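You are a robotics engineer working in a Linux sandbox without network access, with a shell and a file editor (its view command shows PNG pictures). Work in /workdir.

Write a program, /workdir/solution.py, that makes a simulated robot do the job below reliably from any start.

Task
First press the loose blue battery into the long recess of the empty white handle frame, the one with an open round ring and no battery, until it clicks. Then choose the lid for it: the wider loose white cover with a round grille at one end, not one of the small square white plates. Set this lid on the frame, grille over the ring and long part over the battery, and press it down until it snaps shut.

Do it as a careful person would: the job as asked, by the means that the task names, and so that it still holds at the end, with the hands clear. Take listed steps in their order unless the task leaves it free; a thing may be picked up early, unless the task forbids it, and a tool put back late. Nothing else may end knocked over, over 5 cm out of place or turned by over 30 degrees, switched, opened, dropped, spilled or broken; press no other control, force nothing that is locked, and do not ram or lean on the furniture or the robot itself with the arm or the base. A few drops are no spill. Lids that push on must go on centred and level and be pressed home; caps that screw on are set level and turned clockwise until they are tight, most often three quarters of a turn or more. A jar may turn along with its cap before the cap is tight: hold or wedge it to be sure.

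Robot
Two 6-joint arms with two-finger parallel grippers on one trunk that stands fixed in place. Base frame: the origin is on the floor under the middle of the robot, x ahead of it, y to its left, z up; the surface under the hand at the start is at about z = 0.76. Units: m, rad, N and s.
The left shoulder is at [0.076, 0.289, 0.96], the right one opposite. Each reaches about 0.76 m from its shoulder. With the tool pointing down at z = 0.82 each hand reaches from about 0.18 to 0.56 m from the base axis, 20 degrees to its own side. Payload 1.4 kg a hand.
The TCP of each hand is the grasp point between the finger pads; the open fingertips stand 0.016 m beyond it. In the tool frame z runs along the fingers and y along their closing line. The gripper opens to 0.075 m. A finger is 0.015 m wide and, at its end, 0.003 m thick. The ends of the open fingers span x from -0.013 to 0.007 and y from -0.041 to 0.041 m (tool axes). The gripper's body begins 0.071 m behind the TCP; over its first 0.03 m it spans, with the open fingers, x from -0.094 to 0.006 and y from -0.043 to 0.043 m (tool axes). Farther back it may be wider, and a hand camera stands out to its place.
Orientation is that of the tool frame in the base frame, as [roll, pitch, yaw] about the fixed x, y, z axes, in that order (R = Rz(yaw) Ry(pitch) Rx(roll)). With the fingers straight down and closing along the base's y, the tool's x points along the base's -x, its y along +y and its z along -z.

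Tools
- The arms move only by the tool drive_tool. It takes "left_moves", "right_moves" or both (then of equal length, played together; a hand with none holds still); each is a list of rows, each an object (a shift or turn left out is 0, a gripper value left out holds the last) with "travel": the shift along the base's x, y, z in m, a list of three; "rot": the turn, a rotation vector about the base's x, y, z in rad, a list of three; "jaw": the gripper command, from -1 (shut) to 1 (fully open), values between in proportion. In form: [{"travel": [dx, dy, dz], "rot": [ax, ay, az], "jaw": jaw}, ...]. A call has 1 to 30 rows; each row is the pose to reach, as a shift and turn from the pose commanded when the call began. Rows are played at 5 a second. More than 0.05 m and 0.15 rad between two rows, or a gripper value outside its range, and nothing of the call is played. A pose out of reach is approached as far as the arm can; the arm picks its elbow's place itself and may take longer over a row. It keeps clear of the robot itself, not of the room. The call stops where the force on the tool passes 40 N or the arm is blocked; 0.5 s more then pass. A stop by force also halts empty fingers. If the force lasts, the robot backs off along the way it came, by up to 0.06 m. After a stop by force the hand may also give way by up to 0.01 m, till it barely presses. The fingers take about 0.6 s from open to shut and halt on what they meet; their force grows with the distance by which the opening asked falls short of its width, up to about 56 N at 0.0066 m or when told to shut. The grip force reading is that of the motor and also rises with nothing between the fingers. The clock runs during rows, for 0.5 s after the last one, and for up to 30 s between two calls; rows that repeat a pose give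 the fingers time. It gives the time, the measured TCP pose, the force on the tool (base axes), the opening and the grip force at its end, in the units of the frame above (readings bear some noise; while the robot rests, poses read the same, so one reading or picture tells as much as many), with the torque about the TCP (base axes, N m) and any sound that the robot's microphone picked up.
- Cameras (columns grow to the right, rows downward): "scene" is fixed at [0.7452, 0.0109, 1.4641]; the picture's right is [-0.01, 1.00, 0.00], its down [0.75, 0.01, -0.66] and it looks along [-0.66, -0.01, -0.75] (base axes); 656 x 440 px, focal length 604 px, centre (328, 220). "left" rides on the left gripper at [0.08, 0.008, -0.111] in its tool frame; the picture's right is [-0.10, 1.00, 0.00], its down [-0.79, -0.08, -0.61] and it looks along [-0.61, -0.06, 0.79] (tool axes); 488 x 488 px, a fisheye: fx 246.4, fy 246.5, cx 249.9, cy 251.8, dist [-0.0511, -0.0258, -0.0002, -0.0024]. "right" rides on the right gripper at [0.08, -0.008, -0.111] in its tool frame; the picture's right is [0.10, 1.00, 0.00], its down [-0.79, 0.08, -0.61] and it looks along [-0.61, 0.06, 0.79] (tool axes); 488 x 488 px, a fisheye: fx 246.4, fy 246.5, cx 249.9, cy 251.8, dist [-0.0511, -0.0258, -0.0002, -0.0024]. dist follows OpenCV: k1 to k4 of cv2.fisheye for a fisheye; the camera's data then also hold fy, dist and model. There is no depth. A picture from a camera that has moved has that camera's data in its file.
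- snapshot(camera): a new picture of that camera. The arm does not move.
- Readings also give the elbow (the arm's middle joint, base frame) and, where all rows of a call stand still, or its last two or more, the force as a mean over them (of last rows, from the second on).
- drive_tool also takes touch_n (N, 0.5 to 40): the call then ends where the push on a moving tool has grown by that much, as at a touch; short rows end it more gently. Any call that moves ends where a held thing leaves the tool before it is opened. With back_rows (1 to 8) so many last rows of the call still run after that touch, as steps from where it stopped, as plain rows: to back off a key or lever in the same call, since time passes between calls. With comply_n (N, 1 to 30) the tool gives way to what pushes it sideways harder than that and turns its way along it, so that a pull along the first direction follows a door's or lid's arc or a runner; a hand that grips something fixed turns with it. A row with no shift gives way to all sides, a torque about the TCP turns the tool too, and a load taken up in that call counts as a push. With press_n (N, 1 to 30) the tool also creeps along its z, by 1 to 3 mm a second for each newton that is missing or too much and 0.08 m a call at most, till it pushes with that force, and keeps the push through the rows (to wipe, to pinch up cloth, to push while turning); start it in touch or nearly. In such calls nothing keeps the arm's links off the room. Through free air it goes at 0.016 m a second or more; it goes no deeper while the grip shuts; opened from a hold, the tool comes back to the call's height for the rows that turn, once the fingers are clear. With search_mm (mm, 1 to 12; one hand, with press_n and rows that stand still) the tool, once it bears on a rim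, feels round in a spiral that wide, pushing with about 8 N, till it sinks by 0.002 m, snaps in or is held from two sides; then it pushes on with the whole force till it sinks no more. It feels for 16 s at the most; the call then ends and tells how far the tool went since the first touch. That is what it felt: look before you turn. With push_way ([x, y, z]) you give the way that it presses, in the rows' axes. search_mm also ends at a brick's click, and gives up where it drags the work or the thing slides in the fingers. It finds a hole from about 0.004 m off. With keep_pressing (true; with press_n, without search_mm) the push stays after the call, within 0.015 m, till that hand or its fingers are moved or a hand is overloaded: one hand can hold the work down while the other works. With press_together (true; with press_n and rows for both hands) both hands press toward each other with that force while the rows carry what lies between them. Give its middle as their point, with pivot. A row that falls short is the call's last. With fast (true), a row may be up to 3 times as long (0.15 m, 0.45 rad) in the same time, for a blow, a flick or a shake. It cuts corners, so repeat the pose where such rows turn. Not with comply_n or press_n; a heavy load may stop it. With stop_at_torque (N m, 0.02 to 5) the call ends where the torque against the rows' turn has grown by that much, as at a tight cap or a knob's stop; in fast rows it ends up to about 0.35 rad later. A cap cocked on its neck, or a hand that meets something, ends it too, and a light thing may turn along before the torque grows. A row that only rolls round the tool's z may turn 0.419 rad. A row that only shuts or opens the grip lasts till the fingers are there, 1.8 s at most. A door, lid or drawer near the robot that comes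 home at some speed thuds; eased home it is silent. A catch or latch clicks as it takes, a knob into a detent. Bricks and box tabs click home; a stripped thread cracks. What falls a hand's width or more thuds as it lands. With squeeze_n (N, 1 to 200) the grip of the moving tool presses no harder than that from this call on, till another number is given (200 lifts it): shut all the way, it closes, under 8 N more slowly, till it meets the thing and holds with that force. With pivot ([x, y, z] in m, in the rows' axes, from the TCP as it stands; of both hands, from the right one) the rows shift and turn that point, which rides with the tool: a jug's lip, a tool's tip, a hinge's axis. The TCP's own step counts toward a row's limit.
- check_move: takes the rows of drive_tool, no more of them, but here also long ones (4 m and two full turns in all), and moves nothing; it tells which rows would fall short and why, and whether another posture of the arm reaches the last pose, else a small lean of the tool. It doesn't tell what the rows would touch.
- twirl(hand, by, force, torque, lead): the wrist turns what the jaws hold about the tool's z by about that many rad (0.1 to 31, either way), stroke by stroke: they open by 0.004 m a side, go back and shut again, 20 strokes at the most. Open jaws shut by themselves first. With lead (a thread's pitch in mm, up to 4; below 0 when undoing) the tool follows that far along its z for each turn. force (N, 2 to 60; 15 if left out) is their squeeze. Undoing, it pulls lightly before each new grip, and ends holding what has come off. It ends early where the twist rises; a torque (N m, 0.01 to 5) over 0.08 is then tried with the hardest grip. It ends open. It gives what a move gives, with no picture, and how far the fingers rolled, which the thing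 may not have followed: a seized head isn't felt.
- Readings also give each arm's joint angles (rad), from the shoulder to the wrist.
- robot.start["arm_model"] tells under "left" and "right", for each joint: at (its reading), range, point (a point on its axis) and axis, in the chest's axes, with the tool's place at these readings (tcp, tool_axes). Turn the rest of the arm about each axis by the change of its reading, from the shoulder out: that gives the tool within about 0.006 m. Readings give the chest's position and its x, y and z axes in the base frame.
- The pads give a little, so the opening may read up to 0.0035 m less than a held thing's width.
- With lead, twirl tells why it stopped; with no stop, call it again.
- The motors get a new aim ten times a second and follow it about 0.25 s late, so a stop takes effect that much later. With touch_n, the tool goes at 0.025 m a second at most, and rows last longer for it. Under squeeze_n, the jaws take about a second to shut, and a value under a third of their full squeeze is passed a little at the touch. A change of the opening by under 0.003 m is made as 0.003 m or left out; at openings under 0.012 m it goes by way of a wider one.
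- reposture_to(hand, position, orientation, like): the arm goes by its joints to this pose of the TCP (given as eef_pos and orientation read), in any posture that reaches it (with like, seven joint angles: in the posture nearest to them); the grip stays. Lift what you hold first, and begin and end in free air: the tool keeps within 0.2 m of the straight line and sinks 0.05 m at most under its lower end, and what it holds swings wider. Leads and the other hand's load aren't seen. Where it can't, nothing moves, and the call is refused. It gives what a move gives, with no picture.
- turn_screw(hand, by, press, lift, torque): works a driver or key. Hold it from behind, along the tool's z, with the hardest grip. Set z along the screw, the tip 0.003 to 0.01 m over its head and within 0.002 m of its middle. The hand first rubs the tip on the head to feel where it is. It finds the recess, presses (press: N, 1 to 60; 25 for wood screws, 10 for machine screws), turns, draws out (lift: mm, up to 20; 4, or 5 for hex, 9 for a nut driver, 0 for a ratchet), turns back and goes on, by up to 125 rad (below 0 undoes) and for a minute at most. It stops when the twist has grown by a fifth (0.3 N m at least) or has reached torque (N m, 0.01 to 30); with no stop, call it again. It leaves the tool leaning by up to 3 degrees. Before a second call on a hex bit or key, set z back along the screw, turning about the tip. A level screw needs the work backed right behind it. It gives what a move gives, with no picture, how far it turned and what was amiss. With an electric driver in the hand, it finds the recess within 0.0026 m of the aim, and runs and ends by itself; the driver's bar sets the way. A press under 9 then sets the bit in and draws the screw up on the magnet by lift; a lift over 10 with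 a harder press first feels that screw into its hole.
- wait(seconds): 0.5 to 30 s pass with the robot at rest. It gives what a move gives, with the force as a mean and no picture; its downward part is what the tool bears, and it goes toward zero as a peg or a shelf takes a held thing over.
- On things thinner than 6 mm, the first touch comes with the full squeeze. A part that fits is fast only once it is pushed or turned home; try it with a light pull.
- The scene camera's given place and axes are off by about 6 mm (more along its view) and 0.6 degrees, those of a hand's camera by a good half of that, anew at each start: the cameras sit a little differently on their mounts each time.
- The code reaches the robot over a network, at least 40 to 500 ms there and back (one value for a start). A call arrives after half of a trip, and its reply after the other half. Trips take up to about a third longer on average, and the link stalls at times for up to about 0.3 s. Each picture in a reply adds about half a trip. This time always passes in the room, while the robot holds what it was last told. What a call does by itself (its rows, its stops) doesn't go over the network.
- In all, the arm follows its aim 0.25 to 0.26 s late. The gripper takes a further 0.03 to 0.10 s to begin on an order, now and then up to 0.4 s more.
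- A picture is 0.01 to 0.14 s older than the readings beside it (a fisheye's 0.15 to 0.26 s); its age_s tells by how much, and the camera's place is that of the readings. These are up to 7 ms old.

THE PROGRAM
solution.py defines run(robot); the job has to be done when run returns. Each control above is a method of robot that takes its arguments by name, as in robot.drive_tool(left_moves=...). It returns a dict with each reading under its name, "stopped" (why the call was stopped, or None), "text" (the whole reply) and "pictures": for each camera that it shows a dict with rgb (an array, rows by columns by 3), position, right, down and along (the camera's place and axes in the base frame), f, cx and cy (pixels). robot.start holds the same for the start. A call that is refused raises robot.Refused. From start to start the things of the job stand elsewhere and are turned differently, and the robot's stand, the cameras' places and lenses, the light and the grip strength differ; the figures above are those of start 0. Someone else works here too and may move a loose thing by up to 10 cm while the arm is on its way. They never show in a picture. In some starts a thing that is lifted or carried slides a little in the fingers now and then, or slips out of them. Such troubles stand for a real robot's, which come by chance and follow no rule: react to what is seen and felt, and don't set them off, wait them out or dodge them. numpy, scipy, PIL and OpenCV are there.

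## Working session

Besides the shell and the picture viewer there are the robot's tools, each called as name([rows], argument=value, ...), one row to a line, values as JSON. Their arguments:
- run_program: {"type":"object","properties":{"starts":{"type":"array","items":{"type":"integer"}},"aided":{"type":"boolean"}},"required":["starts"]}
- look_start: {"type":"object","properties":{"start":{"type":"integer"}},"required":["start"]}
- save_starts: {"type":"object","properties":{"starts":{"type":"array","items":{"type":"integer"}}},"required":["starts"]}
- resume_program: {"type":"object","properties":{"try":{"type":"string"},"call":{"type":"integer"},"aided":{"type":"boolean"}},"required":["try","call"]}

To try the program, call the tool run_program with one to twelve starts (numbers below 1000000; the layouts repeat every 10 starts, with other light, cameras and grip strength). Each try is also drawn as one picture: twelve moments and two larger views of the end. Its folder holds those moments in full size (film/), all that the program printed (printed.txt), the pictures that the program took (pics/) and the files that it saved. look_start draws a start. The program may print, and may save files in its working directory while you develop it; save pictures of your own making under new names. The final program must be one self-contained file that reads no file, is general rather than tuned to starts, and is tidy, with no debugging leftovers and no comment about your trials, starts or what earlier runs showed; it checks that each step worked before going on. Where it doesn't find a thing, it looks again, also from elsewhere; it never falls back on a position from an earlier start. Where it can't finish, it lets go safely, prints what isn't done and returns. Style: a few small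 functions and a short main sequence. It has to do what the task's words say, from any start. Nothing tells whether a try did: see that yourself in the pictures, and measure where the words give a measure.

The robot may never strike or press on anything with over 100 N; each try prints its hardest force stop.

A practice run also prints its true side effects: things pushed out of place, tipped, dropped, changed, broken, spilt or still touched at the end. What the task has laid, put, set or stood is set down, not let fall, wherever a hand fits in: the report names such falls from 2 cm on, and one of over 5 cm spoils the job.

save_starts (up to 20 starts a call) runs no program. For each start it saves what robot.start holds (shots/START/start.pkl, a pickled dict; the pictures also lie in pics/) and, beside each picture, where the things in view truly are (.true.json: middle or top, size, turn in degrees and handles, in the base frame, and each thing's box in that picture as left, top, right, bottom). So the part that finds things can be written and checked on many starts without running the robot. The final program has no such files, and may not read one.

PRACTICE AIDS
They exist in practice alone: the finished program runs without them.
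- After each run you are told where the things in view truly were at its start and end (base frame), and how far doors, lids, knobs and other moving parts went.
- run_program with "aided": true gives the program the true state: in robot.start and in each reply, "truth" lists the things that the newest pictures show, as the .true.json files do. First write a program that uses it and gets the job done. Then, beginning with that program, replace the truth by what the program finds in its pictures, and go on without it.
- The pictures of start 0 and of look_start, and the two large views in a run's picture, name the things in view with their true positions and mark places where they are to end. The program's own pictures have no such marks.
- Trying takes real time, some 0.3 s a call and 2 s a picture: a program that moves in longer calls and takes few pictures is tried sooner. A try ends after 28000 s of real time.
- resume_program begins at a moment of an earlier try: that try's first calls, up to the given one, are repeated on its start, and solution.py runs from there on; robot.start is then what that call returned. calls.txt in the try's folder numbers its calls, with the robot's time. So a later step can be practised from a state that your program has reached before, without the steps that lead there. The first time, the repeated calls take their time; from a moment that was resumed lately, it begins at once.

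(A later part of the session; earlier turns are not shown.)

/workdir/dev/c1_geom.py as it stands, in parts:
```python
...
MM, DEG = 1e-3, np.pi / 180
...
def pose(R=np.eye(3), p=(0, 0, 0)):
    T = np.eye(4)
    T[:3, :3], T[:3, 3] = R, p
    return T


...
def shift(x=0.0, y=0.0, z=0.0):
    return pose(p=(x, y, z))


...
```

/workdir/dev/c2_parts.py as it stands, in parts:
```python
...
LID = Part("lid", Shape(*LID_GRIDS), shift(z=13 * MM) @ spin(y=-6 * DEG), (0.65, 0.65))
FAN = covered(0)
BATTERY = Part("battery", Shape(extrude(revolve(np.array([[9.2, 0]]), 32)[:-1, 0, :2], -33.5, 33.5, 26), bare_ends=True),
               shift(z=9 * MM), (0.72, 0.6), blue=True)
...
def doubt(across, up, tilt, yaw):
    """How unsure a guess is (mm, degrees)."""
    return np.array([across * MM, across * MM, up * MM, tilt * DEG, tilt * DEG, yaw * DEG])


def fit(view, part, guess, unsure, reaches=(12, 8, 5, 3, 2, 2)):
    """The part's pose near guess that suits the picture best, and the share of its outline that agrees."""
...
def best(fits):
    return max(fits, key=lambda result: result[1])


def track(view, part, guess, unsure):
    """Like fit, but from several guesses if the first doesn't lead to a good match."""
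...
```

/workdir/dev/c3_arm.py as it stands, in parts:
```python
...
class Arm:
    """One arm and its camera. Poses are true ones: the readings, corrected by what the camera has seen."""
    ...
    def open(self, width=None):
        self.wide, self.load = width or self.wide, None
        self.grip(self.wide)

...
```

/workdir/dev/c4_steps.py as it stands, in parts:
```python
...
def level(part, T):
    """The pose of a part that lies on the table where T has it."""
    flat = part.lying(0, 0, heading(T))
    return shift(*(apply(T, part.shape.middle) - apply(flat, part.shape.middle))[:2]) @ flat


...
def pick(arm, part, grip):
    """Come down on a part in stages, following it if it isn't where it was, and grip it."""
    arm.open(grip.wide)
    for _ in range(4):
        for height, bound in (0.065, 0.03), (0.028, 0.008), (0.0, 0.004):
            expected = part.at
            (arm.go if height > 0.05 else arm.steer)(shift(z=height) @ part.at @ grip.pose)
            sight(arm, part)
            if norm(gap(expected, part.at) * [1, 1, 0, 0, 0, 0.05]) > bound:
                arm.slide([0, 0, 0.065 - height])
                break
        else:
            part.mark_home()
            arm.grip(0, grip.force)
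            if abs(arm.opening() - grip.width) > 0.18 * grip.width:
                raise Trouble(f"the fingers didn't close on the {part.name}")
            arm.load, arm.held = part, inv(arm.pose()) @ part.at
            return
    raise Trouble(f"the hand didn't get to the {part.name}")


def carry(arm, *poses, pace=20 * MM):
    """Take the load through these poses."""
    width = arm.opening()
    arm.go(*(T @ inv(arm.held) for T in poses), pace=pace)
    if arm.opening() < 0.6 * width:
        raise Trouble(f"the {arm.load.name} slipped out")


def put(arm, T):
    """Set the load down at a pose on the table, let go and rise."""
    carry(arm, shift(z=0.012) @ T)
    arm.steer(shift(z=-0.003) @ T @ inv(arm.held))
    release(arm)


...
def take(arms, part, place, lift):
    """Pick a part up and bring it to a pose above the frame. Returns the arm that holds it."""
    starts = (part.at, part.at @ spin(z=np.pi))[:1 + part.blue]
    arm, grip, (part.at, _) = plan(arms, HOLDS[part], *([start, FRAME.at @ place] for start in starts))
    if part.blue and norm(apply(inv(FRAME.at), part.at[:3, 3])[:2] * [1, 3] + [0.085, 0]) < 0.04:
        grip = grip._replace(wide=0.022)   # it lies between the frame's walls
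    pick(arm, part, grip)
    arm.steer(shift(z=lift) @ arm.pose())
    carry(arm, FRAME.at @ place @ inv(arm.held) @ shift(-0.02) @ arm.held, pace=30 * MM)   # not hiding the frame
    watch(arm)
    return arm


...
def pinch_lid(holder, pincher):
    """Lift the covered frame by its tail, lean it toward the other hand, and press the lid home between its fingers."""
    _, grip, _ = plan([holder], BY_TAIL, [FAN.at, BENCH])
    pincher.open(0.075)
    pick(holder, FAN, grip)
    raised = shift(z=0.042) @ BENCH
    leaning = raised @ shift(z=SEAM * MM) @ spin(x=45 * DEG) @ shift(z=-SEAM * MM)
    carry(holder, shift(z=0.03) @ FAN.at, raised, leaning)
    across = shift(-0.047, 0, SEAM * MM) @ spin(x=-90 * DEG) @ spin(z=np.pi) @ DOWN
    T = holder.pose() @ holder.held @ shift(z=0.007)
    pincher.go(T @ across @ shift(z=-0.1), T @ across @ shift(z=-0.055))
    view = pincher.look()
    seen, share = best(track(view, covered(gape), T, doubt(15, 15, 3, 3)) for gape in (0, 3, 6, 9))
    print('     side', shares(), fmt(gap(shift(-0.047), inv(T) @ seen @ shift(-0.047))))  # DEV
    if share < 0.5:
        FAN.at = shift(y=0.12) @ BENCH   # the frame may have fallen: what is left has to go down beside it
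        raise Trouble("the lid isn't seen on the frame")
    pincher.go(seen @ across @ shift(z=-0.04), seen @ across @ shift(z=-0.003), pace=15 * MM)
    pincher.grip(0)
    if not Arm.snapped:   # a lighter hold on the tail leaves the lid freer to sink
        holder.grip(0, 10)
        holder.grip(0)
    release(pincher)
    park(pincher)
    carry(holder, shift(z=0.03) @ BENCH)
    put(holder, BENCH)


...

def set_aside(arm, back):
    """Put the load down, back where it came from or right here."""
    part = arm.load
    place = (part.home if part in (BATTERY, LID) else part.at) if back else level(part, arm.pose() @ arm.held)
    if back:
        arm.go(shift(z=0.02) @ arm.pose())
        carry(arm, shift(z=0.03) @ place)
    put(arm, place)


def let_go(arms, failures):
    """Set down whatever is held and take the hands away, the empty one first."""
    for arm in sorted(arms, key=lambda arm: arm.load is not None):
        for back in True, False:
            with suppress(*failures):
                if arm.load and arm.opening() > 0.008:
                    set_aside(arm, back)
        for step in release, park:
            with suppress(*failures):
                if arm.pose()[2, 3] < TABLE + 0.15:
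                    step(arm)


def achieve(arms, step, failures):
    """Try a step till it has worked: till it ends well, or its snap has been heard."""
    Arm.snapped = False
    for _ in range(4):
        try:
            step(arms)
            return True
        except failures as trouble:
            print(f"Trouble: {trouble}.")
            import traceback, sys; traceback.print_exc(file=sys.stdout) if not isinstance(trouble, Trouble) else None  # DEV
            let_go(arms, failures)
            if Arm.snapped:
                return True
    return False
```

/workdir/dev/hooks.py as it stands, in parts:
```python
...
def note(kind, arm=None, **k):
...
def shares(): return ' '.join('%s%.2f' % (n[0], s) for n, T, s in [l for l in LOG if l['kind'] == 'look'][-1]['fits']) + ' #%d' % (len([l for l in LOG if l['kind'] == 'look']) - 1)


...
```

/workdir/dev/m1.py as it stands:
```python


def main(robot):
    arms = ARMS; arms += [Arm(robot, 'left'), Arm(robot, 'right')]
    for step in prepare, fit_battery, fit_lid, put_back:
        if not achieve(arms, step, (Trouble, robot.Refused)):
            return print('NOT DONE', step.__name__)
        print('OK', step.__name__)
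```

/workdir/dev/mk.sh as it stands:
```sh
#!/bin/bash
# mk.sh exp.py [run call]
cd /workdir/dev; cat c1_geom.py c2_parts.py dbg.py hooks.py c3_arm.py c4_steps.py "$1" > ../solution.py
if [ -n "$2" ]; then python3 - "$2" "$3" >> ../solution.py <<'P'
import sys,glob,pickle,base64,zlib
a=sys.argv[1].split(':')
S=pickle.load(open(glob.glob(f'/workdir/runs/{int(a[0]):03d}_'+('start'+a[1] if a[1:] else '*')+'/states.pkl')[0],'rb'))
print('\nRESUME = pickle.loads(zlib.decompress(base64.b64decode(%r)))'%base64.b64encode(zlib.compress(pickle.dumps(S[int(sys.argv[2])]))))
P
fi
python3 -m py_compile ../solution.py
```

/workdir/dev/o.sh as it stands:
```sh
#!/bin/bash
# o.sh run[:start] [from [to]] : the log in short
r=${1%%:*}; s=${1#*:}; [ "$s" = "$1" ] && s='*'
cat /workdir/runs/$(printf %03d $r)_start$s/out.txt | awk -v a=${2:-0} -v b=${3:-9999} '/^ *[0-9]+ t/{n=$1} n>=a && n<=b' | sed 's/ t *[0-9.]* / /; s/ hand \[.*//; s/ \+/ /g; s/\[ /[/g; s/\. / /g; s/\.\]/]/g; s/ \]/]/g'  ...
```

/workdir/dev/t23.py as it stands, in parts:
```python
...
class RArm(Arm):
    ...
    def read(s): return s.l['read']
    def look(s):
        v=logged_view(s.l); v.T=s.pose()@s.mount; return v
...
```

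```bash
cd /workdir; python3 - <<'P'
p='dev/c4_steps.py'; s=open(p).read()
s=s.replace('''    view = pincher.look()
    seen, share = best(track(view, covered(gape), T, doubt(15, 15, 3, 3)) for gape in (0, 3, 6, 9))
    print('     side', shares(), ''','''    view = pincher.look()
    seen, share = best(fit(view, part, T @ shift(z=z * MM), doubt(15, 15, 3, 3))
                       for part in map(covered, (0, 3, 6, 9)) for z in range(-27, 28, 9))
    note('fit', view=view, part=FAN, T=seen, share=share)  # DEV
    print('     side', shares(), ''')
s=s.replace('''    for _ in range(4):
        for height, bound in''','''    for patience in 1, 1.5, 2, 2.5:
        for height, bound in''').replace("[1, 1, 0, 0, 0, 0.05]) > bound:","[1, 1, 0, 0, 0, 0.05]) > patience * bound:")
a=s.index('def set_aside'); b=s.index('def let_go')
s=s[:a]+'''def set_aside(arm, back):
    """Put the load down, back where it came from or right here."""
    part = arm.load
    place = here = level(part, arm.pose() @ arm.held)
    if back:
        place = part.home if part in (BATTERY, LID) else part.at
        carry(arm, shift(z=0.04) @ here, shift(z=0.04) @ place)
    put(arm, place)


'''+s[b:]
s=s.replace('''    Arm.snapped = False
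    for _ in range(4):''','''    Arm.snapped = False
    for _ in range(6):''')
open(p,'w').write(s)
P
dev/o.sh 55:23 38 72 | cut -c1-130
```

```text
 38 l p[406 0 796] off[2 -3 26] F[-0 1 10] w9.6 F[322 4] 180 
 39 l p[403 2 828] off[-2 2 -8] F[1 -0 -2] w9.6 F[322 4] 180 
OK fit_battery
 40 l p[266 360 947] off[-4 0 -3] F[-1 -1 -2] w9.6 F[322 4] 180 
 find frame [(0.98, 0.66), (0.49, 0.34), (0.14, 0.51)] [0.33 -0.001]
 find lid [(0.99, 0.85), (0.65, 0.15), (0.29, 0.26)] [0.345 -0.205]
 plan right cost -25 [-0.0 0.0 35.0 mm | 0.0 0.0 -90.0 deg]
 43 r p[270 -360 952] off[-0 0 2] F[1 0 1] w75.1 F[322 4] 180 
 44 r p[347 -208 874] off[-1 -4 1] F[-3 -2 -1] w75.1 F[322 4] 180 
 see lid l0.97 #13 fix [0.4 0.4 -2.7 mm | 1.4 -1.8 -0.1 deg] moved [-9.5 15.6] -0.9
 46 r p[338 -190 834] off[2 -2 3] F[1 0 1] w75.1 F[322 4] 180 
 see lid l0.91 #14 fix [-0.0 0.3 1.2 mm | 0.9 0.2 -0.1 deg] moved [-1.7 -0.1] -0.1
 48 r p[336 -190 806] off[1 1 2] F[-0 1 2] w75.1 F[322 4] 180 
 see lid l0.93 #15 fix [0.0 0.1 0.2 mm | 0.2 -0.1 -0.0 deg] moved [0 -1.5] -0.2
 50 r p[336 -190 804] off[1 0 1] F[-0 0 1] w54.4 F[322 4] 180 
 51 r p[335 -191 839] off[-3 -2 -5] F[0 1 -3] w54.0 F[322 4] 180 
 52 r p[313 19 838] off[-1 -1 1] F[1 -1 -0] w58.5 F[322 4] 180 r[-50.5 5 61] y-2 t6 z29 
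Trouble: the frame isn't seen.
 54 r p[310 13 848] off[-3 -6 -10] F[0 0 -3] w58.5 F[322 4] 180 r[-47.5 11 70] y-2 t5 z38 
 55 r p[338 -183 829] off[2 1 -2] F[2 2 -2] w58.5 F[322 4] 180 
 56 r p[339 -182 817] off[4 2 4] F[-1 0 1] w58.5 F[322 4] 180 
 57 r p[337 -185 803] off[4 1 11] F[-1 -1 8] w58.5 F[322 4] 180 
 58 r p[337 -185 802] off[4 1 9] F[-2 0 5] w74.4 F[322 4] 180 
 59 r p[338 -184 848] off[-3 -1 -4] F[-1 1 -2] w74.4 F[322 4] 180 
 60 r p[338 -184 848] off[-3 -1 -4] F[0 -1 -2] w74.4 F[322 4] 180 
 61 r p[338 -184 893] off[-5 -1 -4] F[2 0 -2] w74.4 F[322 4] 180 
 62 r p[272 -359 949] off[2 1 -1] F[2 1 -0] w74.4 F[322 4] 180 
 find frame [(0.98, 0.66), (0.5, 0.35), (0.15, 0.5)] [0.33 -0.001]
 find lid [(0.99, 0.85), (0.65, 0.15), (0.26, 0.37)] [0.345 -0.202]
 plan right cost -25 [-0.0 0.0 35.0 mm | 0.0 0.0 -90.0 deg]
 65 r p[272 -359 949] off[2 0 -1] F[1 0 -1] w74.4 F[322 4] 180 
 66 r p[347 -202 875] off[-2 -0 2] F[-3 -2 -0] w74.4 F[322 4] 180 
 see lid l0.95 #17 fix [0.0 0.1 -0.7 mm | 0.4 -0.0 -0.0 deg] moved [-9.3 14.8] -1.0
 68 r p[339 -187 835] off[3 -0 3] F[-0 -0 1] w74.4 F[322 4] 180 
 see lid l0.94 #18 fix [-0.0 0.1 0.9 mm | 0.2 0.2 -0.0 deg] moved [-1.8 0.8] 0.1
 70 r p[336 -187 806] off[2 -0 3] F[-0 -0 2] w74.4 F[322 4] 180 
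 see lid l0.94 #19 fix [0.0 -0.1 -0.5 mm | -0.3 -0.1 0.0 deg] moved [-0.6 0.1] -0.1
 72 r p[335 -188 805] off[1 -1 1] F[-1 -1 1] w54.8 F[322 4] 180 
```

```bash
cd /workdir; sed -i 's/@ shift(-0.02) @ arm.held, pace=30/@ shift(-0.04) @ arm.held, pace=30/' dev/c4_steps.py; grep -n "shift(-0.04) @ arm.held" dev/c4_steps.py; bash dev/mk.sh m1.py
```

```text
238:    carry(arm, FRAME.at @ place @ inv(arm.held) @ shift(-0.04) @ arm.held, pace=30 * MM)   # not hiding the frame
```

run_program(starts=[18,22,4,23,31,36,37,39], aided=true)

```text
start 18: the program ran to its end; ended at 465 s after 240 calls; force stops 0; side effects: none; picture: runs/060_start18/film.png
truly, at the start (base frame, m): handle frame middle [0.363, 0.073, 0.771], turned 64.0 degrees; battery cell middle [0.385, 0.22, 0.769], turned 90.0 degrees; rear shell middle [0.437, -0.15, 0.779], turned 90.0 degrees
truly, at the end (base frame, m): handle frame middle [0.363, 0.075, 0.771], turned 65.0 degrees; rear shell middle [0.362, 0.075, 0.784], turned 65.0 degrees; air speed tester middle [0.546, 0.558, 0.778], turned 90.0 degrees; fan rotor middle [0.638, -0.372, 0.793], turned to 0.0 degrees (shut 0.0, open 360.0); motor housing middle [0.638, -0.372, 0.773], turned -135.0 degrees; cell charger plug middle [0.488, 0.71, 0.83], turned 90.0 degrees; driver bit middle [0.673, 0.365, 0.778], turned to 0.0 degrees (shut 0.0, open 360.0)
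truly, parts that move: vane wheel turns from 0 (shut) to 360 (open) degrees: 0 at the start, 0 to 0 on the way, 0 at the end; fan rotor turns from 0 (shut) to 360 (open) degrees: 0 at the start, 0 to 0 on the way, 0 at the end; fan rotor turns from 0 (shut) to 360 (open) degrees: 0 at the start, 0 to 0 on the way, 0 at the end; fan rotor turns from 0 (shut) to 360 (open) degrees: 0 at the start, 0 to 0 on the way, 0 at the end; driver bit turns from 0 (shut) to 360 (open) degrees: 0 at the start, 0 to 0 on the way, 0 at the end; fan button slides from 0 (shut) to 1 (open) mm: -0 at the start, -0 to -0 on the way, -0 at the end
OK prepare
OK fit_battery
Trouble: the lid didn't snap.
Trouble: the covered frame isn't seen.
OK fit_lid
OK put_back

start 22: the program ran to its end; ended at 223 s after 129 calls; force stops 0; side effects: none; picture: runs/060_start22/film.png
truly, at the start (base frame, m): handle frame middle [0.217, -0.07, 0.771], turned 9.0 degrees; rear shell middle [0.387, -0.15, 0.779], turned 90.0 degrees; battery cell middle [0.335, 0.22, 0.769], turned 90.0 degrees; screw tray middle [0.619, 0.078, 0.773], turned 94.0 degrees; screw tray middle [0.638, 0.165, 0.773], turned 96.0 degrees; fan rotor middle [0.588, -0.372, 0.793], turned to 0.0 degrees (shut 0.0, open 360.0); motor housing middle [0.588, -0.372, 0.773], turned -135.0 degrees; driver bit middle [0.623, 0.365, 0.778], turned to 0.0 degrees (shut 0.0, open 360.0)
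truly, at the end (base frame, m): handle frame middle [0.219, -0.068, 0.771], turned 12.0 degrees; air speed tester middle [0.496, 0.558, 0.778], turned 90.0 degrees; fan rotor middle [0.588, -0.372, 0.793], turned to 0.0 degrees (shut 0.0, open 360.0); rear shell middle [0.218, -0.067, 0.784], turned 12.0 degrees; motor housing middle [0.588, -0.372, 0.773], turned -135.0 degrees; driver bit middle [0.623, 0.365, 0.778], turned to 0.0 degrees (shut 0.0, open 360.0); cooling plate middle [0.669, -0.401, 0.762], turned 82.0 degrees; screw tray middle [0.638, 0.165, 0.773], turned 96.0 degrees
truly, parts that move: fan rotor turns from 0 (shut) to 360 (open) degrees: 0 at the start, 0 to 0 on the way, 0 at the end; driver bit turns from 0 (shut) to 360 (open) degrees: 0 at the start, 0 to 0 on the way, 0 at the end; vane wheel turns from 0 (shut) to 360 (open) degrees: 0 at the start, 0 to 0 on the way, 0 at the end; fan button slides from 0 (shut) to 1 (open) mm: -0 at the start, -0 to -0 on the way, -0 at the end; fan rotor turns from 0 (shut) to 360 (open) degrees: 0 at the start, 0 to 0 on the way, 0 at the end; fan rotor turns from 0 (shut) to 360 (open) degrees: 0 at the start, 0 to 0 on the way, 0 at the end
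OK prepare
OK fit_battery
OK fit_lid
OK put_back

start 4: the program ran to its end; ended at 275 s after 161 calls; force stops 0; side effects: none; picture: runs/060_start4/film.png
truly, at the start (base frame, m): handle frame middle [0.255, 0.049, 0.771], turned 83.0 degrees; rear shell middle [0.387, -0.2, 0.779], turned 90.0 degrees; battery cell middle [0.335, 0.17, 0.769], turned 90.0 degrees; screw tray middle [0.619, 0.028, 0.773], turned 94.0 degrees; screw tray middle [0.638, 0.115, 0.773], turned 96.0 degrees
truly, at the end (base frame, m): handle frame middle [0.257, 0.052, 0.771], turned 82.0 degrees; motor plug middle [0.535, -0.379, 0.763], turned -130.0 degrees; motor lead middle [0.555, -0.392, 0.775]; rear shell middle [0.255, 0.053, 0.784], turned 82.0 degrees; air speed tester middle [0.497, 0.508, 0.778], turned 90.0 degrees; fan rotor middle [0.588, -0.422, 0.793], turned to 0.0 degrees (shut 0.0, open 360.0); motor housing middle [0.588, -0.422, 0.773], turned -135.0 degrees; driver bit middle [0.623, 0.315, 0.778], turned to 0.0 degrees (shut 0.0, open 360.0); cooling plate middle [0.669, -0.451, 0.762], turned 82.0 degrees
truly, parts that move: vane wheel turns from 0 (shut) to 360 (open) degrees: 0 at the start, 0 to 0 on the way, 0 at the end; fan rotor turns from 0 (shut) to 360 (open) degrees: 0 at the start, 0 to 0 on the way, 0 at the end; driver bit turns from 0 (shut) to 360 (open) degrees: 0 at the start, 0 to 0 on the way, 0 at the end; fan button slides from 0 (shut) to 1 (open) mm: -0 at the start, -0 to -0 on the way, -0 at the end; fan rotor turns from 0 (shut) to 360 (open) degrees: 0 at the start, 0 to 0 on the way, 0 at the end; fan rotor turns from 0 (shut) to 360 (open) degrees: 0 at the start, 0 to 0 on the way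, 0 at the end; driver lever turns from 0 (shut) to 7 (open) degrees: -0 at the start, -0 to -0 on the way, -0 at the end
OK prepare
OK fit_battery
Trouble: the frame isn't seen.
OK fit_lid
OK put_back

start 23: the program ran to its end; ended at 184 s after 97 calls; force stops 0; side effects: none; picture: runs/060_start23/film.png
truly, at the start (base frame, m): handle frame middle [0.369, 0.003, 0.771], turned 90.0 degrees; rear shell middle [0.387, -0.2, 0.779], turned 90.0 degrees; battery cell middle [0.335, 0.17, 0.769], turned 90.0 degrees; screw tray middle [0.619, 0.028, 0.773], turned 94.0 degrees; screw tray middle [0.638, 0.115, 0.773], turned 96.0 degrees; driver bit middle [0.623, 0.315, 0.778], turned to 0.0 degrees (shut 0.0, open 360.0); vane wheel middle [0.438, 0.47, 0.783], turned to 0.0 degrees (shut 0.0, open 360.0); fan rotor middle [0.588, -0.422, 0.793], turned to 0.0 degrees (shut 0.0, open 360.0); motor housing middle [0.588, -0.422, 0.773], turned -135.0 degrees
truly, at the end (base frame, m): handle frame middle [0.35, 0.0, 0.771], turned 96.0 degrees; motor plug middle [0.535, -0.379, 0.763], turned -130.0 degrees; motor lead middle [0.555, -0.392, 0.775]; air speed tester middle [0.497, 0.508, 0.778], turned 90.0 degrees; fan rotor middle [0.588, -0.422, 0.793], turned to 0.0 degrees (shut 0.0, open 360.0); motor housing middle [0.588, -0.422, 0.773], turned -135.0 degrees; rear shell middle [0.348, 0.0, 0.784], turned 96.0 degrees; driver bit middle [0.623, 0.315, 0.778], turned to 0.0 degrees (shut 0.0, open 360.0); cell charger cord middle [0.484, 0.7, 0.769]
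truly, parts that move: driver bit turns from 0 (shut) to 360 (open) degrees: 0 at the start, 0 to 0 on the way, 0 at the end; vane wheel turns from 0 (shut) to 360 (open) degrees: 0 at the start, 0 to 0 on the way, 0 at the end; fan rotor turns from 0 (shut) to 360 (open) degrees: 0 at the start, 0 to 0 on the way, 0 at the end; fan button slides from 0 (shut) to 1 (open) mm: -0 at the start, -0 to -0 on the way, -0 at the end; fan rotor turns from 0 (shut) to 360 (open) degrees: 0 at the start, 0 to 0 on the way, 0 at the end; fan rotor turns from 0 (shut) to 360 (open) degrees: 0 at the start, 0 to 0 on the way, 0 at the end; driver lever turns from 0 (shut) to 7 (open) degrees: -0 at the start, -0 to -0 on the way, -0 at the end
OK prepare
OK fit_battery
OK fit_lid
OK put_back

start 31: the program ran to its end; ended at 289 s after 152 calls; force stops 0; side effects: none; picture: runs/060_start31/film.png
truly, at the start (base frame, m): handle frame middle [0.275, 0.013, 0.771], turned -50.0 degrees; battery cell middle [0.385, 0.17, 0.769], turned 90.0 degrees; rear shell middle [0.437, -0.2, 0.779], turned 90.0 degrees; screw tray middle [0.669, 0.028, 0.773], turned 94.0 degrees; screw tray middle [0.688, 0.115, 0.773], turned 96.0 degrees; vane wheel middle [0.488, 0.47, 0.783], turned to 0.0 degrees (shut 0.0, open 360.0)
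truly, at the end (base frame, m): handle frame middle [0.274, 0.016, 0.771], turned -48.0 degrees; rear shell middle [0.275, 0.017, 0.784], turned -48.0 degrees; air speed tester middle [0.547, 0.508, 0.778], turned 90.0 degrees; cell charger plug middle [0.488, 0.66, 0.83], turned 90.0 degrees; fan rotor middle [0.638, -0.422, 0.793], turned to 0.0 degrees (shut 0.0, open 360.0); motor housing middle [0.638, -0.422, 0.773], turned -135.0 degrees
truly, parts that move: vane wheel turns from 0 (shut) to 360 (open) degrees: 0 at the start, 0 to 0 on the way, 0 at the end; fan rotor turns from 0 (shut) to 360 (open) degrees: 0 at the start, 0 to 0 on the way, 0 at the end; fan button slides from 0 (shut) to 1 (open) mm: -0 at the start, -0 to -0 on the way, -0 at the end; driver bit turns from 0 (shut) to 360 (open) degrees: 0 at the start, 0 to 0 on the way, 0 at the end; fan rotor turns from 0 (shut) to 360 (open) degrees: 0 at the start, 0 to 0 on the way, 0 at the end; fan rotor turns from 0 (shut) to 360 (open) degrees: 0 at the start, 0 to 0 on the way, 0 at the end
OK prepare
OK fit_battery
OK fit_lid
OK put_back

start 36: the program ran to its end; ended at 650 s after 338 calls; force stops 0; side effects: none; picture: runs/060_start36/film.png
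truly, at the start (base frame, m): handle frame middle [0.339, -0.023, 0.771], turned -20.0 degrees; rear shell middle [0.437, -0.25, 0.779], turned 90.0 degrees; battery cell middle [0.385, 0.12, 0.769], turned 90.0 degrees; screw tray middle [0.669, -0.022, 0.773], turned 94.0 degrees; screw tray middle [0.688, 0.065, 0.773], turned 96.0 degrees; vane wheel middle [0.488, 0.42, 0.783], turned to 0.0 degrees (shut 0.0, open 360.0); fan rotor middle [0.638, -0.472, 0.793], turned to 0.0 degrees (shut 0.0, open 360.0)
truly, at the end (base frame, m): handle frame middle [0.349, -0.007, 0.771], turned 89.0 degrees; cell charger plug middle [0.488, 0.61, 0.83], turned 90.0 degrees; air speed tester middle [0.547, 0.458, 0.778], turned 90.0 degrees; rear shell middle [0.352, -0.006, 0.785], turned 89.0 degrees; fan rotor middle [0.638, -0.472, 0.793], turned to 0.0 degrees (shut 0.0, open 360.0); cell charger cord middle [0.534, 0.65, 0.769]; motor housing middle [0.638, -0.472, 0.773], turned -135.0 degrees; driver bit middle [0.673, 0.265, 0.778], turned to 0.0 degrees (shut 0.0, open 360.0)
truly, parts that move: vane wheel turns from 0 (shut) to 360 (open) degrees: 0 at the start, 0 to 0 on the way, 0 at the end; fan rotor turns from 0 (shut) to 360 (open) degrees: 0 at the start, 0 to 0 on the way, 0 at the end; fan button slides from 0 (shut) to 1 (open) mm: -0 at the start, -0 to -0 on the way, -0 at the end; fan rotor turns from 0 (shut) to 360 (open) degrees: 0 at the start, 0 to 0 on the way, 0 at the end; fan rotor turns from 0 (shut) to 360 (open) degrees: 0 at the start, 0 to 0 on the way, 0 at the end; driver bit turns from 0 (shut) to 360 (open) degrees: 0 at the start, 0 to 0 on the way, 0 at the end
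OK prepare
OK fit_battery
Trouble: the lid didn't snap.
Trouble: the right arm was stopped: stopped in row 10 (right hand): the held thing left the tool; the commanded pose is now the measured one.
Trouble: the lid didn't snap.
Trouble: the left arm was stopped: stopped in row 5 (left hand): the held thing left the tool; the commanded pose is now the measured one.
Trouble: the right arm was stopped: stopped in row 8 (right hand): the held thing left the tool; the commanded pose is now the measured one.
Trouble: the lid didn't snap.
NOT DONE fit_lid

start 37: the program ran to its end; ended at 238 s after 136 calls; force stops 0; side effects: none; picture: runs/060_start37/film.png
truly, at the start (base frame, m): handle frame middle [0.261, -0.029, 0.771], turned -165.0 degrees; battery cell middle [0.335, 0.12, 0.769], turned 90.0 degrees; rear shell middle [0.387, -0.25, 0.779], turned 90.0 degrees; screw tray middle [0.638, 0.065, 0.773], turned 96.0 degrees; screw tray middle [0.619, -0.022, 0.773], turned 94.0 degrees; vane wheel middle [0.438, 0.42, 0.783], turned to 0.0 degrees (shut 0.0, open 360.0); air speed tester middle [0.496, 0.458, 0.778], turned 90.0 degrees
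truly, at the end (base frame, m): handle frame middle [0.262, -0.026, 0.771], turned -163.0 degrees; air speed tester middle [0.496, 0.458, 0.778], turned 90.0 degrees; motor plug middle [0.535, -0.429, 0.763], turned -130.0 degrees; cell charger plug middle [0.438, 0.61, 0.83], turned 90.0 degrees; motor lead middle [0.556, -0.442, 0.775]; rear shell middle [0.263, -0.027, 0.784], turned -163.0 degrees; fan rotor middle [0.588, -0.472, 0.793], turned to 0.0 degrees (shut 0.0, open 360.0); motor housing middle [0.588, -0.472, 0.773], turned -135.0 degrees; driver bit middle [0.623, 0.265, 0.778], turned to 0.0 degrees (shut 0.0, open 360.0); cell charger cord middle [0.483, 0.65, 0.769]
truly, parts that move: vane wheel turns from 0 (shut) to 360 (open) degrees: 0 at the start, 0 to 0 on the way, 0 at the end; fan rotor turns from 0 (shut) to 360 (open) degrees: 0 at the start, 0 to 0 on the way, 0 at the end; driver bit turns from 0 (shut) to 360 (open) degrees: 0 at the start, 0 to 0 on the way, 0 at the end; fan button slides from 0 (shut) to 1 (open) mm: -0 at the start, -0 to -0 on the way, -0 at the end; fan rotor turns from 0 (shut) to 360 (open) degrees: 0 at the start, 0 to 0 on the way, 0 at the end; fan rotor turns from 0 (shut) to 360 (open) degrees: 0 at the start, 0 to 0 on the way, 0 at the end; driver lever turns from 0 (shut) to 7 (open) degrees: -0 at the start, -0 to -0 on the way, -0 at the end
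OK prepare
OK fit_battery
OK fit_lid
OK put_back

start 39: the program ran to its end; ended at 235 s after 131 calls; force stops 0; side effects: none; picture: runs/060_start39/film.png
truly, at the start (base frame, m): handle frame middle [0.328, -0.012, 0.771], turned 27.0 degrees; rear shell middle [0.387, -0.2, 0.779], turned 90.0 degrees; battery cell middle [0.335, 0.17, 0.769], turned 90.0 degrees; motor lead middle [0.555, -0.392, 0.775]; screw tray middle [0.619, 0.028, 0.773], turned 94.0 degrees; screw tray middle [0.638, 0.115, 0.773], turned 96.0 degrees; fan rotor middle [0.588, -0.422, 0.793], turned to 0.0 degrees (shut 0.0, open 360.0)
truly, at the end (base frame, m): handle frame middle [0.327, -0.015, 0.771], turned 28.0 degrees; vane wheel middle [0.438, 0.47, 0.783], turned to 0.0 degrees (shut 0.0, open 360.0); motor plug middle [0.535, -0.379, 0.763], turned -130.0 degrees; air speed tester middle [0.497, 0.508, 0.778], turned 90.0 degrees; motor lead middle [0.555, -0.392, 0.775]; fan rotor middle [0.588, -0.422, 0.793], turned to 0.0 degrees (shut 0.0, open 360.0); motor housing middle [0.588, -0.422, 0.773], turned -135.0 degrees; driver bit middle [0.623, 0.315, 0.778], turned to 0.0 degrees (shut 0.0, open 360.0); rear shell middle [0.326, -0.014, 0.784], turned 28.0 degrees; cooling plate lead middle [0.637, -0.43, 0.764]; cell charger cord middle [0.484, 0.7, 0.769]; cooling plate middle [0.669, -0.451, 0.762], turned 82.0 degrees
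truly, parts that move: fan rotor turns from 0 (shut) to 360 (open) degrees: 0 at the start, 0 to 0 on the way, 0 at the end; vane wheel turns from 0 (shut) to 360 (open) degrees: 0 at the start, 0 to 0 on the way, 0 at the end; driver bit turns from 0 (shut) to 360 (open) degrees: 0 at the start, 0 to 0 on the way, 0 at the end; fan rotor turns from 0 (shut) to 360 (open) degrees: 0 at the start, 0 to 0 on the way, 0 at the end; fan rotor turns from 0 (shut) to 360 (open) degrees: 0 at the start, 0 to 0 on the way, 0 at the end; fan button slides from 0 (shut) to 1 (open) mm: -0 at the start, -0 to -0 on the way, -0 at the end
OK prepare
OK fit_battery
OK fit_lid
OK put_back
```

```bash
cd /workdir; dev/o.sh 60:36 66 340 | grep -v "see lid\|see cov\|see frame\| w7[45]\.[0-9] F\[[^]]*\] [-0-9]* *$" | awk '/ w59\.[0-9] .*r\[/ && / r p/ || /rel|side|Trouble|plan|w3[0-9]\.|w2[0-9]\./' | cut -c1-115 | head -120
```

```text
 rel [13.6 -30.2 45.3 mm | 4.0 18.1 -5.1 deg]
 rel [12.9 -2.6 38.4 mm | 0.1 17.6 0.3 deg]
 rel [10.0 -2.4 33.4 mm | -0.0 17.9 -0.1 deg]
 rel [10.9 -1.8 32.3 mm | 0.1 17.6 -0.1 deg]
 rel [9.8 -1.0 25.1 mm | 0.3 17.6 -0.3 deg]
 plan left cost -20 [-110.3 -0.0 19.4 mm | 12.6 -0.0 179.6 deg]
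 96 l p[425 4 781] off[-1 1 0] F[5 -3 1] w33.3 F[314 -2] 179 r[-54.5 -0.1 25] y0 t1 z-1
 97 l p[407 8 811] off[-2 2 -10] F[8 -2 -3] w33.3 F[294 -8] 180 r[-54.5 -12 54] y1 t42 z15
 side c0.65 #27 [6.1 5.9 -11.0 mm | -0.7 5.0 6.5 deg]
101 r p[338 -8 813] off[1 -1 4] F[-2 -1 2] w26.5 F[294 -6] 180 r[-53.5 -10 53] y1 t42 z12
102 l p[407 8 811] off[-2 3 -10] F[2 -2 -2] w33.8 F[294 -6] 180 r[-53.5 -10 53] y1 t42 z12
103 l p[407 8 811] off[-2 3 -10] F[1 -1 -2] w33.3 F[294 -6] 180 r[-54.5 -10 53] y1 t42 z12
107 l p[410 0 812] off[1 0 1] F[-2 2 -1] w33.3 F[299 -3] 178 r[-54.5 0.9 52] y1 t3 z24
108 l p[411 -2 799] off[3 -2 6] F[0 1 1] w33.3 F[301 -5] 178 r[-54.5 0.9 38] y1 t3 z10
109 l p[410 -1 787] off[4 -2 15] F[2 -1 4] w33.3 F[299 -4] 178 r[-54.5 0.9 27] y1 t2 z0
Trouble: the lid didn't snap.
 plan right cost -15 [0.0 -0.0 48.5 mm | 0.0 0.0 150.0 deg]
125 r p[298 5 812] off[-0 2 5] F[-0 0 1] w59.0 F[300 -4] 178 r[-56.5 0.8 25] y1 t2 z-1
126 r p[338 -107 848] off[-46 140 -4] F[-3 -0 -0] w39.3 ['stopped in row 10 (right hand): the held thing left the t
Trouble: the right arm was stopped: stopped in row 10 (right hand): the held thing left the tool; the commanded pos
 plan right cost -25 [-0.0 0.0 35.0 mm | 0.0 0.0 -90.0 deg]
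 rel [11.7 -29.9 46.4 mm | -0.8 16.7 1.2 deg]
 rel [12.5 -0.9 39.2 mm | 0.2 17.7 0.5 deg]
 rel [9.6 0.3 32.5 mm | 0.1 17.7 -0.2 deg]
 rel [9.8 1.3 24.4 mm | 0.3 17.7 -0.5 deg]
 plan left cost -19 [-108.6 -0.0 19.0 mm | 25.1 -0.0 178.2 deg]
169 l p[409 -0 780] off[-0 0 8] F[-2 2 1] w33.3 F[301 -5] 179 r[-52.5 -2 25] y-1 t2 z-2
170 l p[402 12 812] off[-4 5 -6] F[1 -1 -2] w33.3 F[292 -1] -177 r[-53.1 -11.9 58] y-2 t44 z17
 side c0.81 #41 [9.0 -0.1 -3.1 mm | -1.5 1.0 3.8 deg]
174 r p[333 4 818] off[-0 -1 3] F[-0 -2 2] w26.9 F[292 0] -177 r[-53.1 -10.9 58] y-2 t44 z16
175 l p[402 13 811] off[-4 5 -7] F[0 -1 -2] w33.8 F[292 0] -177 r[-53.1 -10.9 57] y-2 t44 z16
176 l p[402 13 811] off[-4 5 -7] F[1 -2 -1] w33.3 F[292 0] -177 r[-53.1 -10.9 57] y-2 t44 z16
180 l p[404 8 810] off[-2 4 -0] F[-4 3 -0] w33.3 F[296 1] -179 r[-53.5 -1 55] y-1 t2 z29
181 l p[405 6 795] off[-1 2 3] F[4 -2 0] w33.3 F[298 -1] -179 r[-52.5 -2 40] y-1 t2 z14
182 l p[403 7 780] off[1 2 9] F[2 -1 3] w33.3 F[296 1] -179 r[-52.5 -1 25] y-1 t2 z-1
Trouble: the lid didn't snap.
 plan right cost -15 [0.0 -0.0 48.5 mm | 0.0 0.0 150.0 deg]
 plan right cost -25 [-0.0 0.0 35.0 mm | 0.0 0.0 -90.0 deg]
 rel [10.4 -29.2 43.3 mm | 0.7 17.1 1.0 deg]
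 rel [12.6 -1.4 39.4 mm | 0.1 17.7 0.4 deg]
 rel [10.5 -0.0 33.7 mm | 0.2 17.9 0.1 deg]
 rel [10.7 0.5 26.1 mm | 0.2 17.9 0.1 deg]
 plan left cost -22 [-110.3 -0.0 19.4 mm | 12.6 -0.0 179.6 deg]
242 l p[407 7 780] off[1 -0 7] F[-4 5 3] w33.3 F[299 -1] -179 r[-50.5 -0 24] y0 t1 z-1
Trouble: the left arm was stopped: stopped in row 5 (left hand): the held thing left the tool; the commanded pose i
 plan right cost -15 [0.0 -0.0 48.5 mm | 0.0 0.0 150.0 deg]
 plan right cost -25 [-0.0 0.0 35.0 mm | 0.0 0.0 -90.0 deg]
276 r p[297 -57 844] off[42 -105 5] F[2 2 0] w26.9 ['stopped in row 8 (right hand): the held thing left the too F[2
Trouble: the right arm was stopped: stopped in row 8 (right hand): the held thing left the tool; the commanded pose
 plan right cost -25 [-0.0 0.0 35.0 mm | 0.0 0.0 -90.0 deg]
 rel [8.8 -28.7 43.9 mm | -1.0 16.4 -2.2 deg]
 rel [13.5 -0.8 39.5 mm | -0.0 17.6 0.1 deg]
 rel [10.4 1.3 32.8 mm | 0.2 17.9 0.1 deg]
 rel [9.5 0.7 25.9 mm | 0.3 17.9 -0.1 deg]
 plan left cost -22 [-110.3 -0.0 19.4 mm | 12.6 -0.0 179.6 deg]
319 l p[406 11 777] off[2 -1 4] F[-2 1 2] w33.2 F[292 3] 180 r[-53.5 0 29] y-1 t2 z2
320 l p[408 5 807] off[1 2 -11] F[4 -3 -3] w33.2 F[293 -7] 179 r[-53.3 -13 59] y0 t40 z19
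 side c0.74 #71 [10.4 -5.8 -8.1 mm | -1.2 0.3 -2.3 deg]
324 r p[336 4 806] off[0 1 4] F[1 1 3] w26.4 F[294 -5] 178 r[-53.2 -9.1 56] y0 t40 z17 
325 l p[409 6 807] off[1 3 -10] F[2 -1 -2] w33.7 F[294 -5] 178 r[-53.2 -9.1 55] y0 t40 z17 
326 l p[409 6 807] off[1 3 -10] F[4 -2 -2] w33.3 F[294 -5] 178 r[-53.2 -9.1 55] y0 t40 z16 
330 l p[410 2 806] off[3 1 -1] F[-3 3 -1] w33.2 F[298 -4] 179 r[-52.5 1 53] y0 t3 z27
331 l p[412 0 791] off[4 -1 2] F[0 0 1] w33.3 F[299 -6] 179 r[-53.5 -0 38] y0 t3 z12
332 l p[410 -1 778] off[7 -1 10] F[0 0 3] w33.3 F[298 -6] 179 r[-53.5 1 26] y0 t3 z-1
Trouble: the lid didn't snap.
```

```bash
cd /workdir; (dev/o.sh 60:36 74 86;  dev/o.sh 60:36 149 160; dev/o.sh 60:36 222 232; dev/o.sh 60:36 299 310) | grep -v "see lid\|see cov" | cut -c1-115
```

```text
 74 r p[286 4 827] off[-2 2 -5] F[2 4 -0] w58.8 F[311 1] 179 r[-34.5 2.3 60] y2 t16 z13 
 see frame l0.87 l0.86 f0.85 #22 fix [0.0 -0.0 -0.0 mm | -0.0 -0.0 -0.0 deg] moved [0.2 0.3] -0.0
 rel [10.9 -1.8 32.3 mm | 0.1 17.6 -0.1 deg]
 76 r p[285 2 821] off[-2 3 4] F[-1 -1 2] w58.8 F[311 1] 179 r[-33.6 4.3 54] y2 t16 z7 
 see frame l0.89 l0.89 f0.86 #23 fix [0.0 -0.0 0.4 mm | -0.0 -0.0 -0.0 deg] moved [-1.6 -0.5] 0.1
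 rel [9.8 -1.0 25.1 mm | 0.3 17.6 -0.3 deg]
 78 r p[283 2 814] off[-1 3 4] F[0 -1 1] w58.8 F[311 1] 179 r[-33.6 5.3 48] y3 t17 z1 
 79 r p[294 1 813] off[-2 -0 2] F[-3 -3 1] w58.8 F[310 -1] 180 r[-42.5 4 48] y2 t17 z0 
 80 r p[298 1 812] off[-4 1 1] F[-5 -4 2] w58.8 F[312 -1] 180 r[-44.5 4 46] y2 t16 z-1 
 81 r p[302 0 810] off[-3 0 2] F[-3 -3 0] w58.8 F[312 -2] 180 r[-47.5 4 38] y1 t11 z-1 
 82 r p[306 -1 806] off[-3 -0 1] F[-3 -2 1] w58.8 F[312 -2] 180 r[-49.5 4 30] y0 t7 z-2 
 83 r p[313 -0 807] off[0 0 3] F[-2 -2 2] w58.8 F[312 -3] 180 r[-55.5 3 26] y0 t6 z-3 
 84 r p[313 -0 807] off[0 0 4] F[-3 -4 0] w74.8 F[312 -2] 180 r[-55.5 2 25] y0 t2 z-1 
 85 r p[311 -5 851] off[-3 -1 -6] F[-1 0 -2] w74.8 F[312 -2] 180 r[-55.5 2 25] y0 t2 z-1 
 86 r p[270 -358 947] off[0 2 -3] F[-0 0 -1] w74.8 F[312 -2] 180 r[-55.5 2 25] y0 t2 z-1 
 plan left cost -20 [-110.3 -0.0 19.4 mm | 12.6 -0.0 179.6 deg]
149 r p[269 2 817] off[-0 1 3] F[-2 -2 2] w58.8 F[300 -6] 179 r[-32.5 2.3 52] y-2 t18 z4 
 see frame l0.91 l0.95 f0.95 #37 fix [0.0 -0.0 0.0 mm | -0.0 -0.0 -0.0 deg] moved [-2.1 -0] 0.8
 rel [9.8 1.3 24.4 mm | 0.3 17.7 -0.5 deg]
151 r p[268 2 811] off[1 1 4] F[1 -0 1] w58.8 F[300 -6] 179 r[-32.5 2.3 47] y-1 t18 z-2 
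152 r p[278 1 811] off[-1 -1 2] F[-2 -3 0] w58.8 F[300 -6] 179 r[-40.5 2.2 46] y-1 t18 z-3 
153 r p[283 1 810] off[-3 -1 1] F[-2 -3 1] w58.8 F[302 -7] 179 r[-43.5 0.1 44] y-1 t18 z-4 
154 r p[288 0 808] off[-2 -1 3] F[-2 -4 1] w58.8 F[302 -8] 180 r[-46.5 1 38] y-2 t12 z-3 
155 r p[291 0 807] off[-1 -0 4] F[-2 -4 2] w58.8 F[302 -7] 179 r[-48.5 1.1 32] y-1 t6 z-1 
156 r p[296 2 807] off[-0 1 5] F[-4 -2 2] w58.8 F[302 -7] 179 r[-51.5 -1 27] y-1 t1 z2 
157 r p[296 2 807] off[-0 1 5] F[-2 -1 1] w75.0 F[302 -7] 179 r[-52.5 -1 25] y-1 t2 z-1 
158 r p[295 -0 851] off[-1 -2 -6] F[0 2 -3] w75.0 F[302 -7] 179 r[-52.5 -1 25] y-1 t2 z-1 
159 r p[269 -361 948] off[-1 -1 -2] F[-1 1 -1] w75.0 F[302 -7] 179 r[-52.5 -1 25] y-1 t2 z-1 
 plan left cost -19 [-108.6 -0.0 19.0 mm | 25.1 -0.0 178.2 deg]
222 r p[265 8 819] off[-1 3 5] F[-1 2 1] w58.8 F[296 1] -179 r[-32.5 1.7 54] y-1 t18 z5 
 see frame l0.92 l0.95 f0.94 #51 fix [0.0 -0.0 -0.0 mm | -0.0 -0.0 -0.0 deg] moved [-0.5 0.2] 0.0
 rel [10.7 0.5 26.1 mm | 0.2 17.9 0.1 deg]
224 r p[264 7 812] off[-0 2 5] F[-1 -0 2] w58.8 F[296 1] -179 r[-32.5 1.7 47] y-1 t18 z-2 
225 r p[275 9 811] off[-1 1 2] F[-2 -3 0] w58.8 F[296 1] -179 r[-42.5 0.8 45] y-1 t18 z-3 
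226 r p[282 7 812] off[-4 -2 -1] F[-1 -1 -1] w58.8 F[301 -1] -178 r[-43.5 0.7 47] y-2 t18 z-1 
227 r p[284 8 809] off[-2 1 3] F[-3 -3 1] w58.8 F[301 -1] -178 r[-45.5 0.8 38] y-2 t12 z-3 
228 r p[288 7 807] off[-2 -0 3] F[-3 -4 1] w58.8 F[301 -1] -178 r[-46.5 0.8 31] y-2 t6 z-2 
229 r p[292 7 805] off[-1 -0 4] F[-5 -4 0] w58.8 F[298 -1] 180 r[-50.5 -1 25] y0 t1 z-1 
230 r p[291 7 805] off[-2 0 4] F[1 1 -0] w75.0 F[298 -1] 180 r[-50.5 -1 24] y0 t0 z-1 
231 r p[290 5 848] off[-2 -2 -7] F[0 -1 -1] w75.0 F[298 -1] 180 r[-50.5 -1 24] y0 t0 z-1 
232 r p[267 -358 949] off[-3 2 -1] F[-2 3 -1] w75.0 F[298 -1] 180 r[-50.5 -1 24] y0 t0 z-1 
 plan left cost -22 [-110.3 -0.0 19.4 mm | 12.6 -0.0 179.6 deg]
299 r p[256 15 819] off[1 2 4] F[-1 1 1] w58.8 F[289 6] 180 r[-33.5 3 54] y-1 t18 z6 
 see frame l0.92 l0.95 f0.95 #67 fix [0.0 -0.0 -0.0 mm | -0.0 -0.0 -0.0 deg] moved [-1 0.2] 0.2
 rel [9.5 0.7 25.9 mm | 0.3 17.9 -0.1 deg]
301 r p[255 15 812] off[1 2 4] F[0 0 1] w58.8 F[289 6] 180 r[-33.5 3 46] y-1 t18 z-1 
302 r p[263 15 810] off[-4 -1 1] F[-2 -3 1] w58.8 F[289 6] 180 r[-39.5 2 44] y-1 t18 z-3 
303 r p[270 13 811] off[-4 -1 1] F[-3 -4 0] w58.8 F[292 3] -179 r[-43.5 1.9 45] y-2 t18 z-2 
304 r p[275 14 808] off[-2 0 2] F[-2 -1 -0] w58.8 F[292 3] -179 r[-46.5 0.9 38] y-2 t11 z-2 
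305 r p[279 13 806] off[-1 -1 2] F[-2 -3 1] w58.8 F[292 3] -179 r[-48.5 0.9 30] y-1 t6 z-2 
306 r p[284 14 809] off[1 -0 8] F[-3 -4 3] w58.8 F[292 3] -179 r[-53.5 1 30] y-2 t1 z5 
307 r p[285 14 810] off[1 0 8] F[0 1 -0] w75.0 F[292 3] -179 r[-53.5 1 29] y-2 t2 z3 
308 r p[281 12 853] off[-2 -3 -7] F[0 0 -1] w75.0 F[292 3] -179 r[-53.5 1 29] y-2 t2 z3 
309 r p[268 -360 949] off[-2 0 -1] F[-2 1 -2] w75.0 F[292 3] -179 r[-53.5 1 29] y-2 t2 z3 
 plan left cost -22 [-110.3 -0.0 19.4 mm | 12.6 -0.0 179.6 deg]
```

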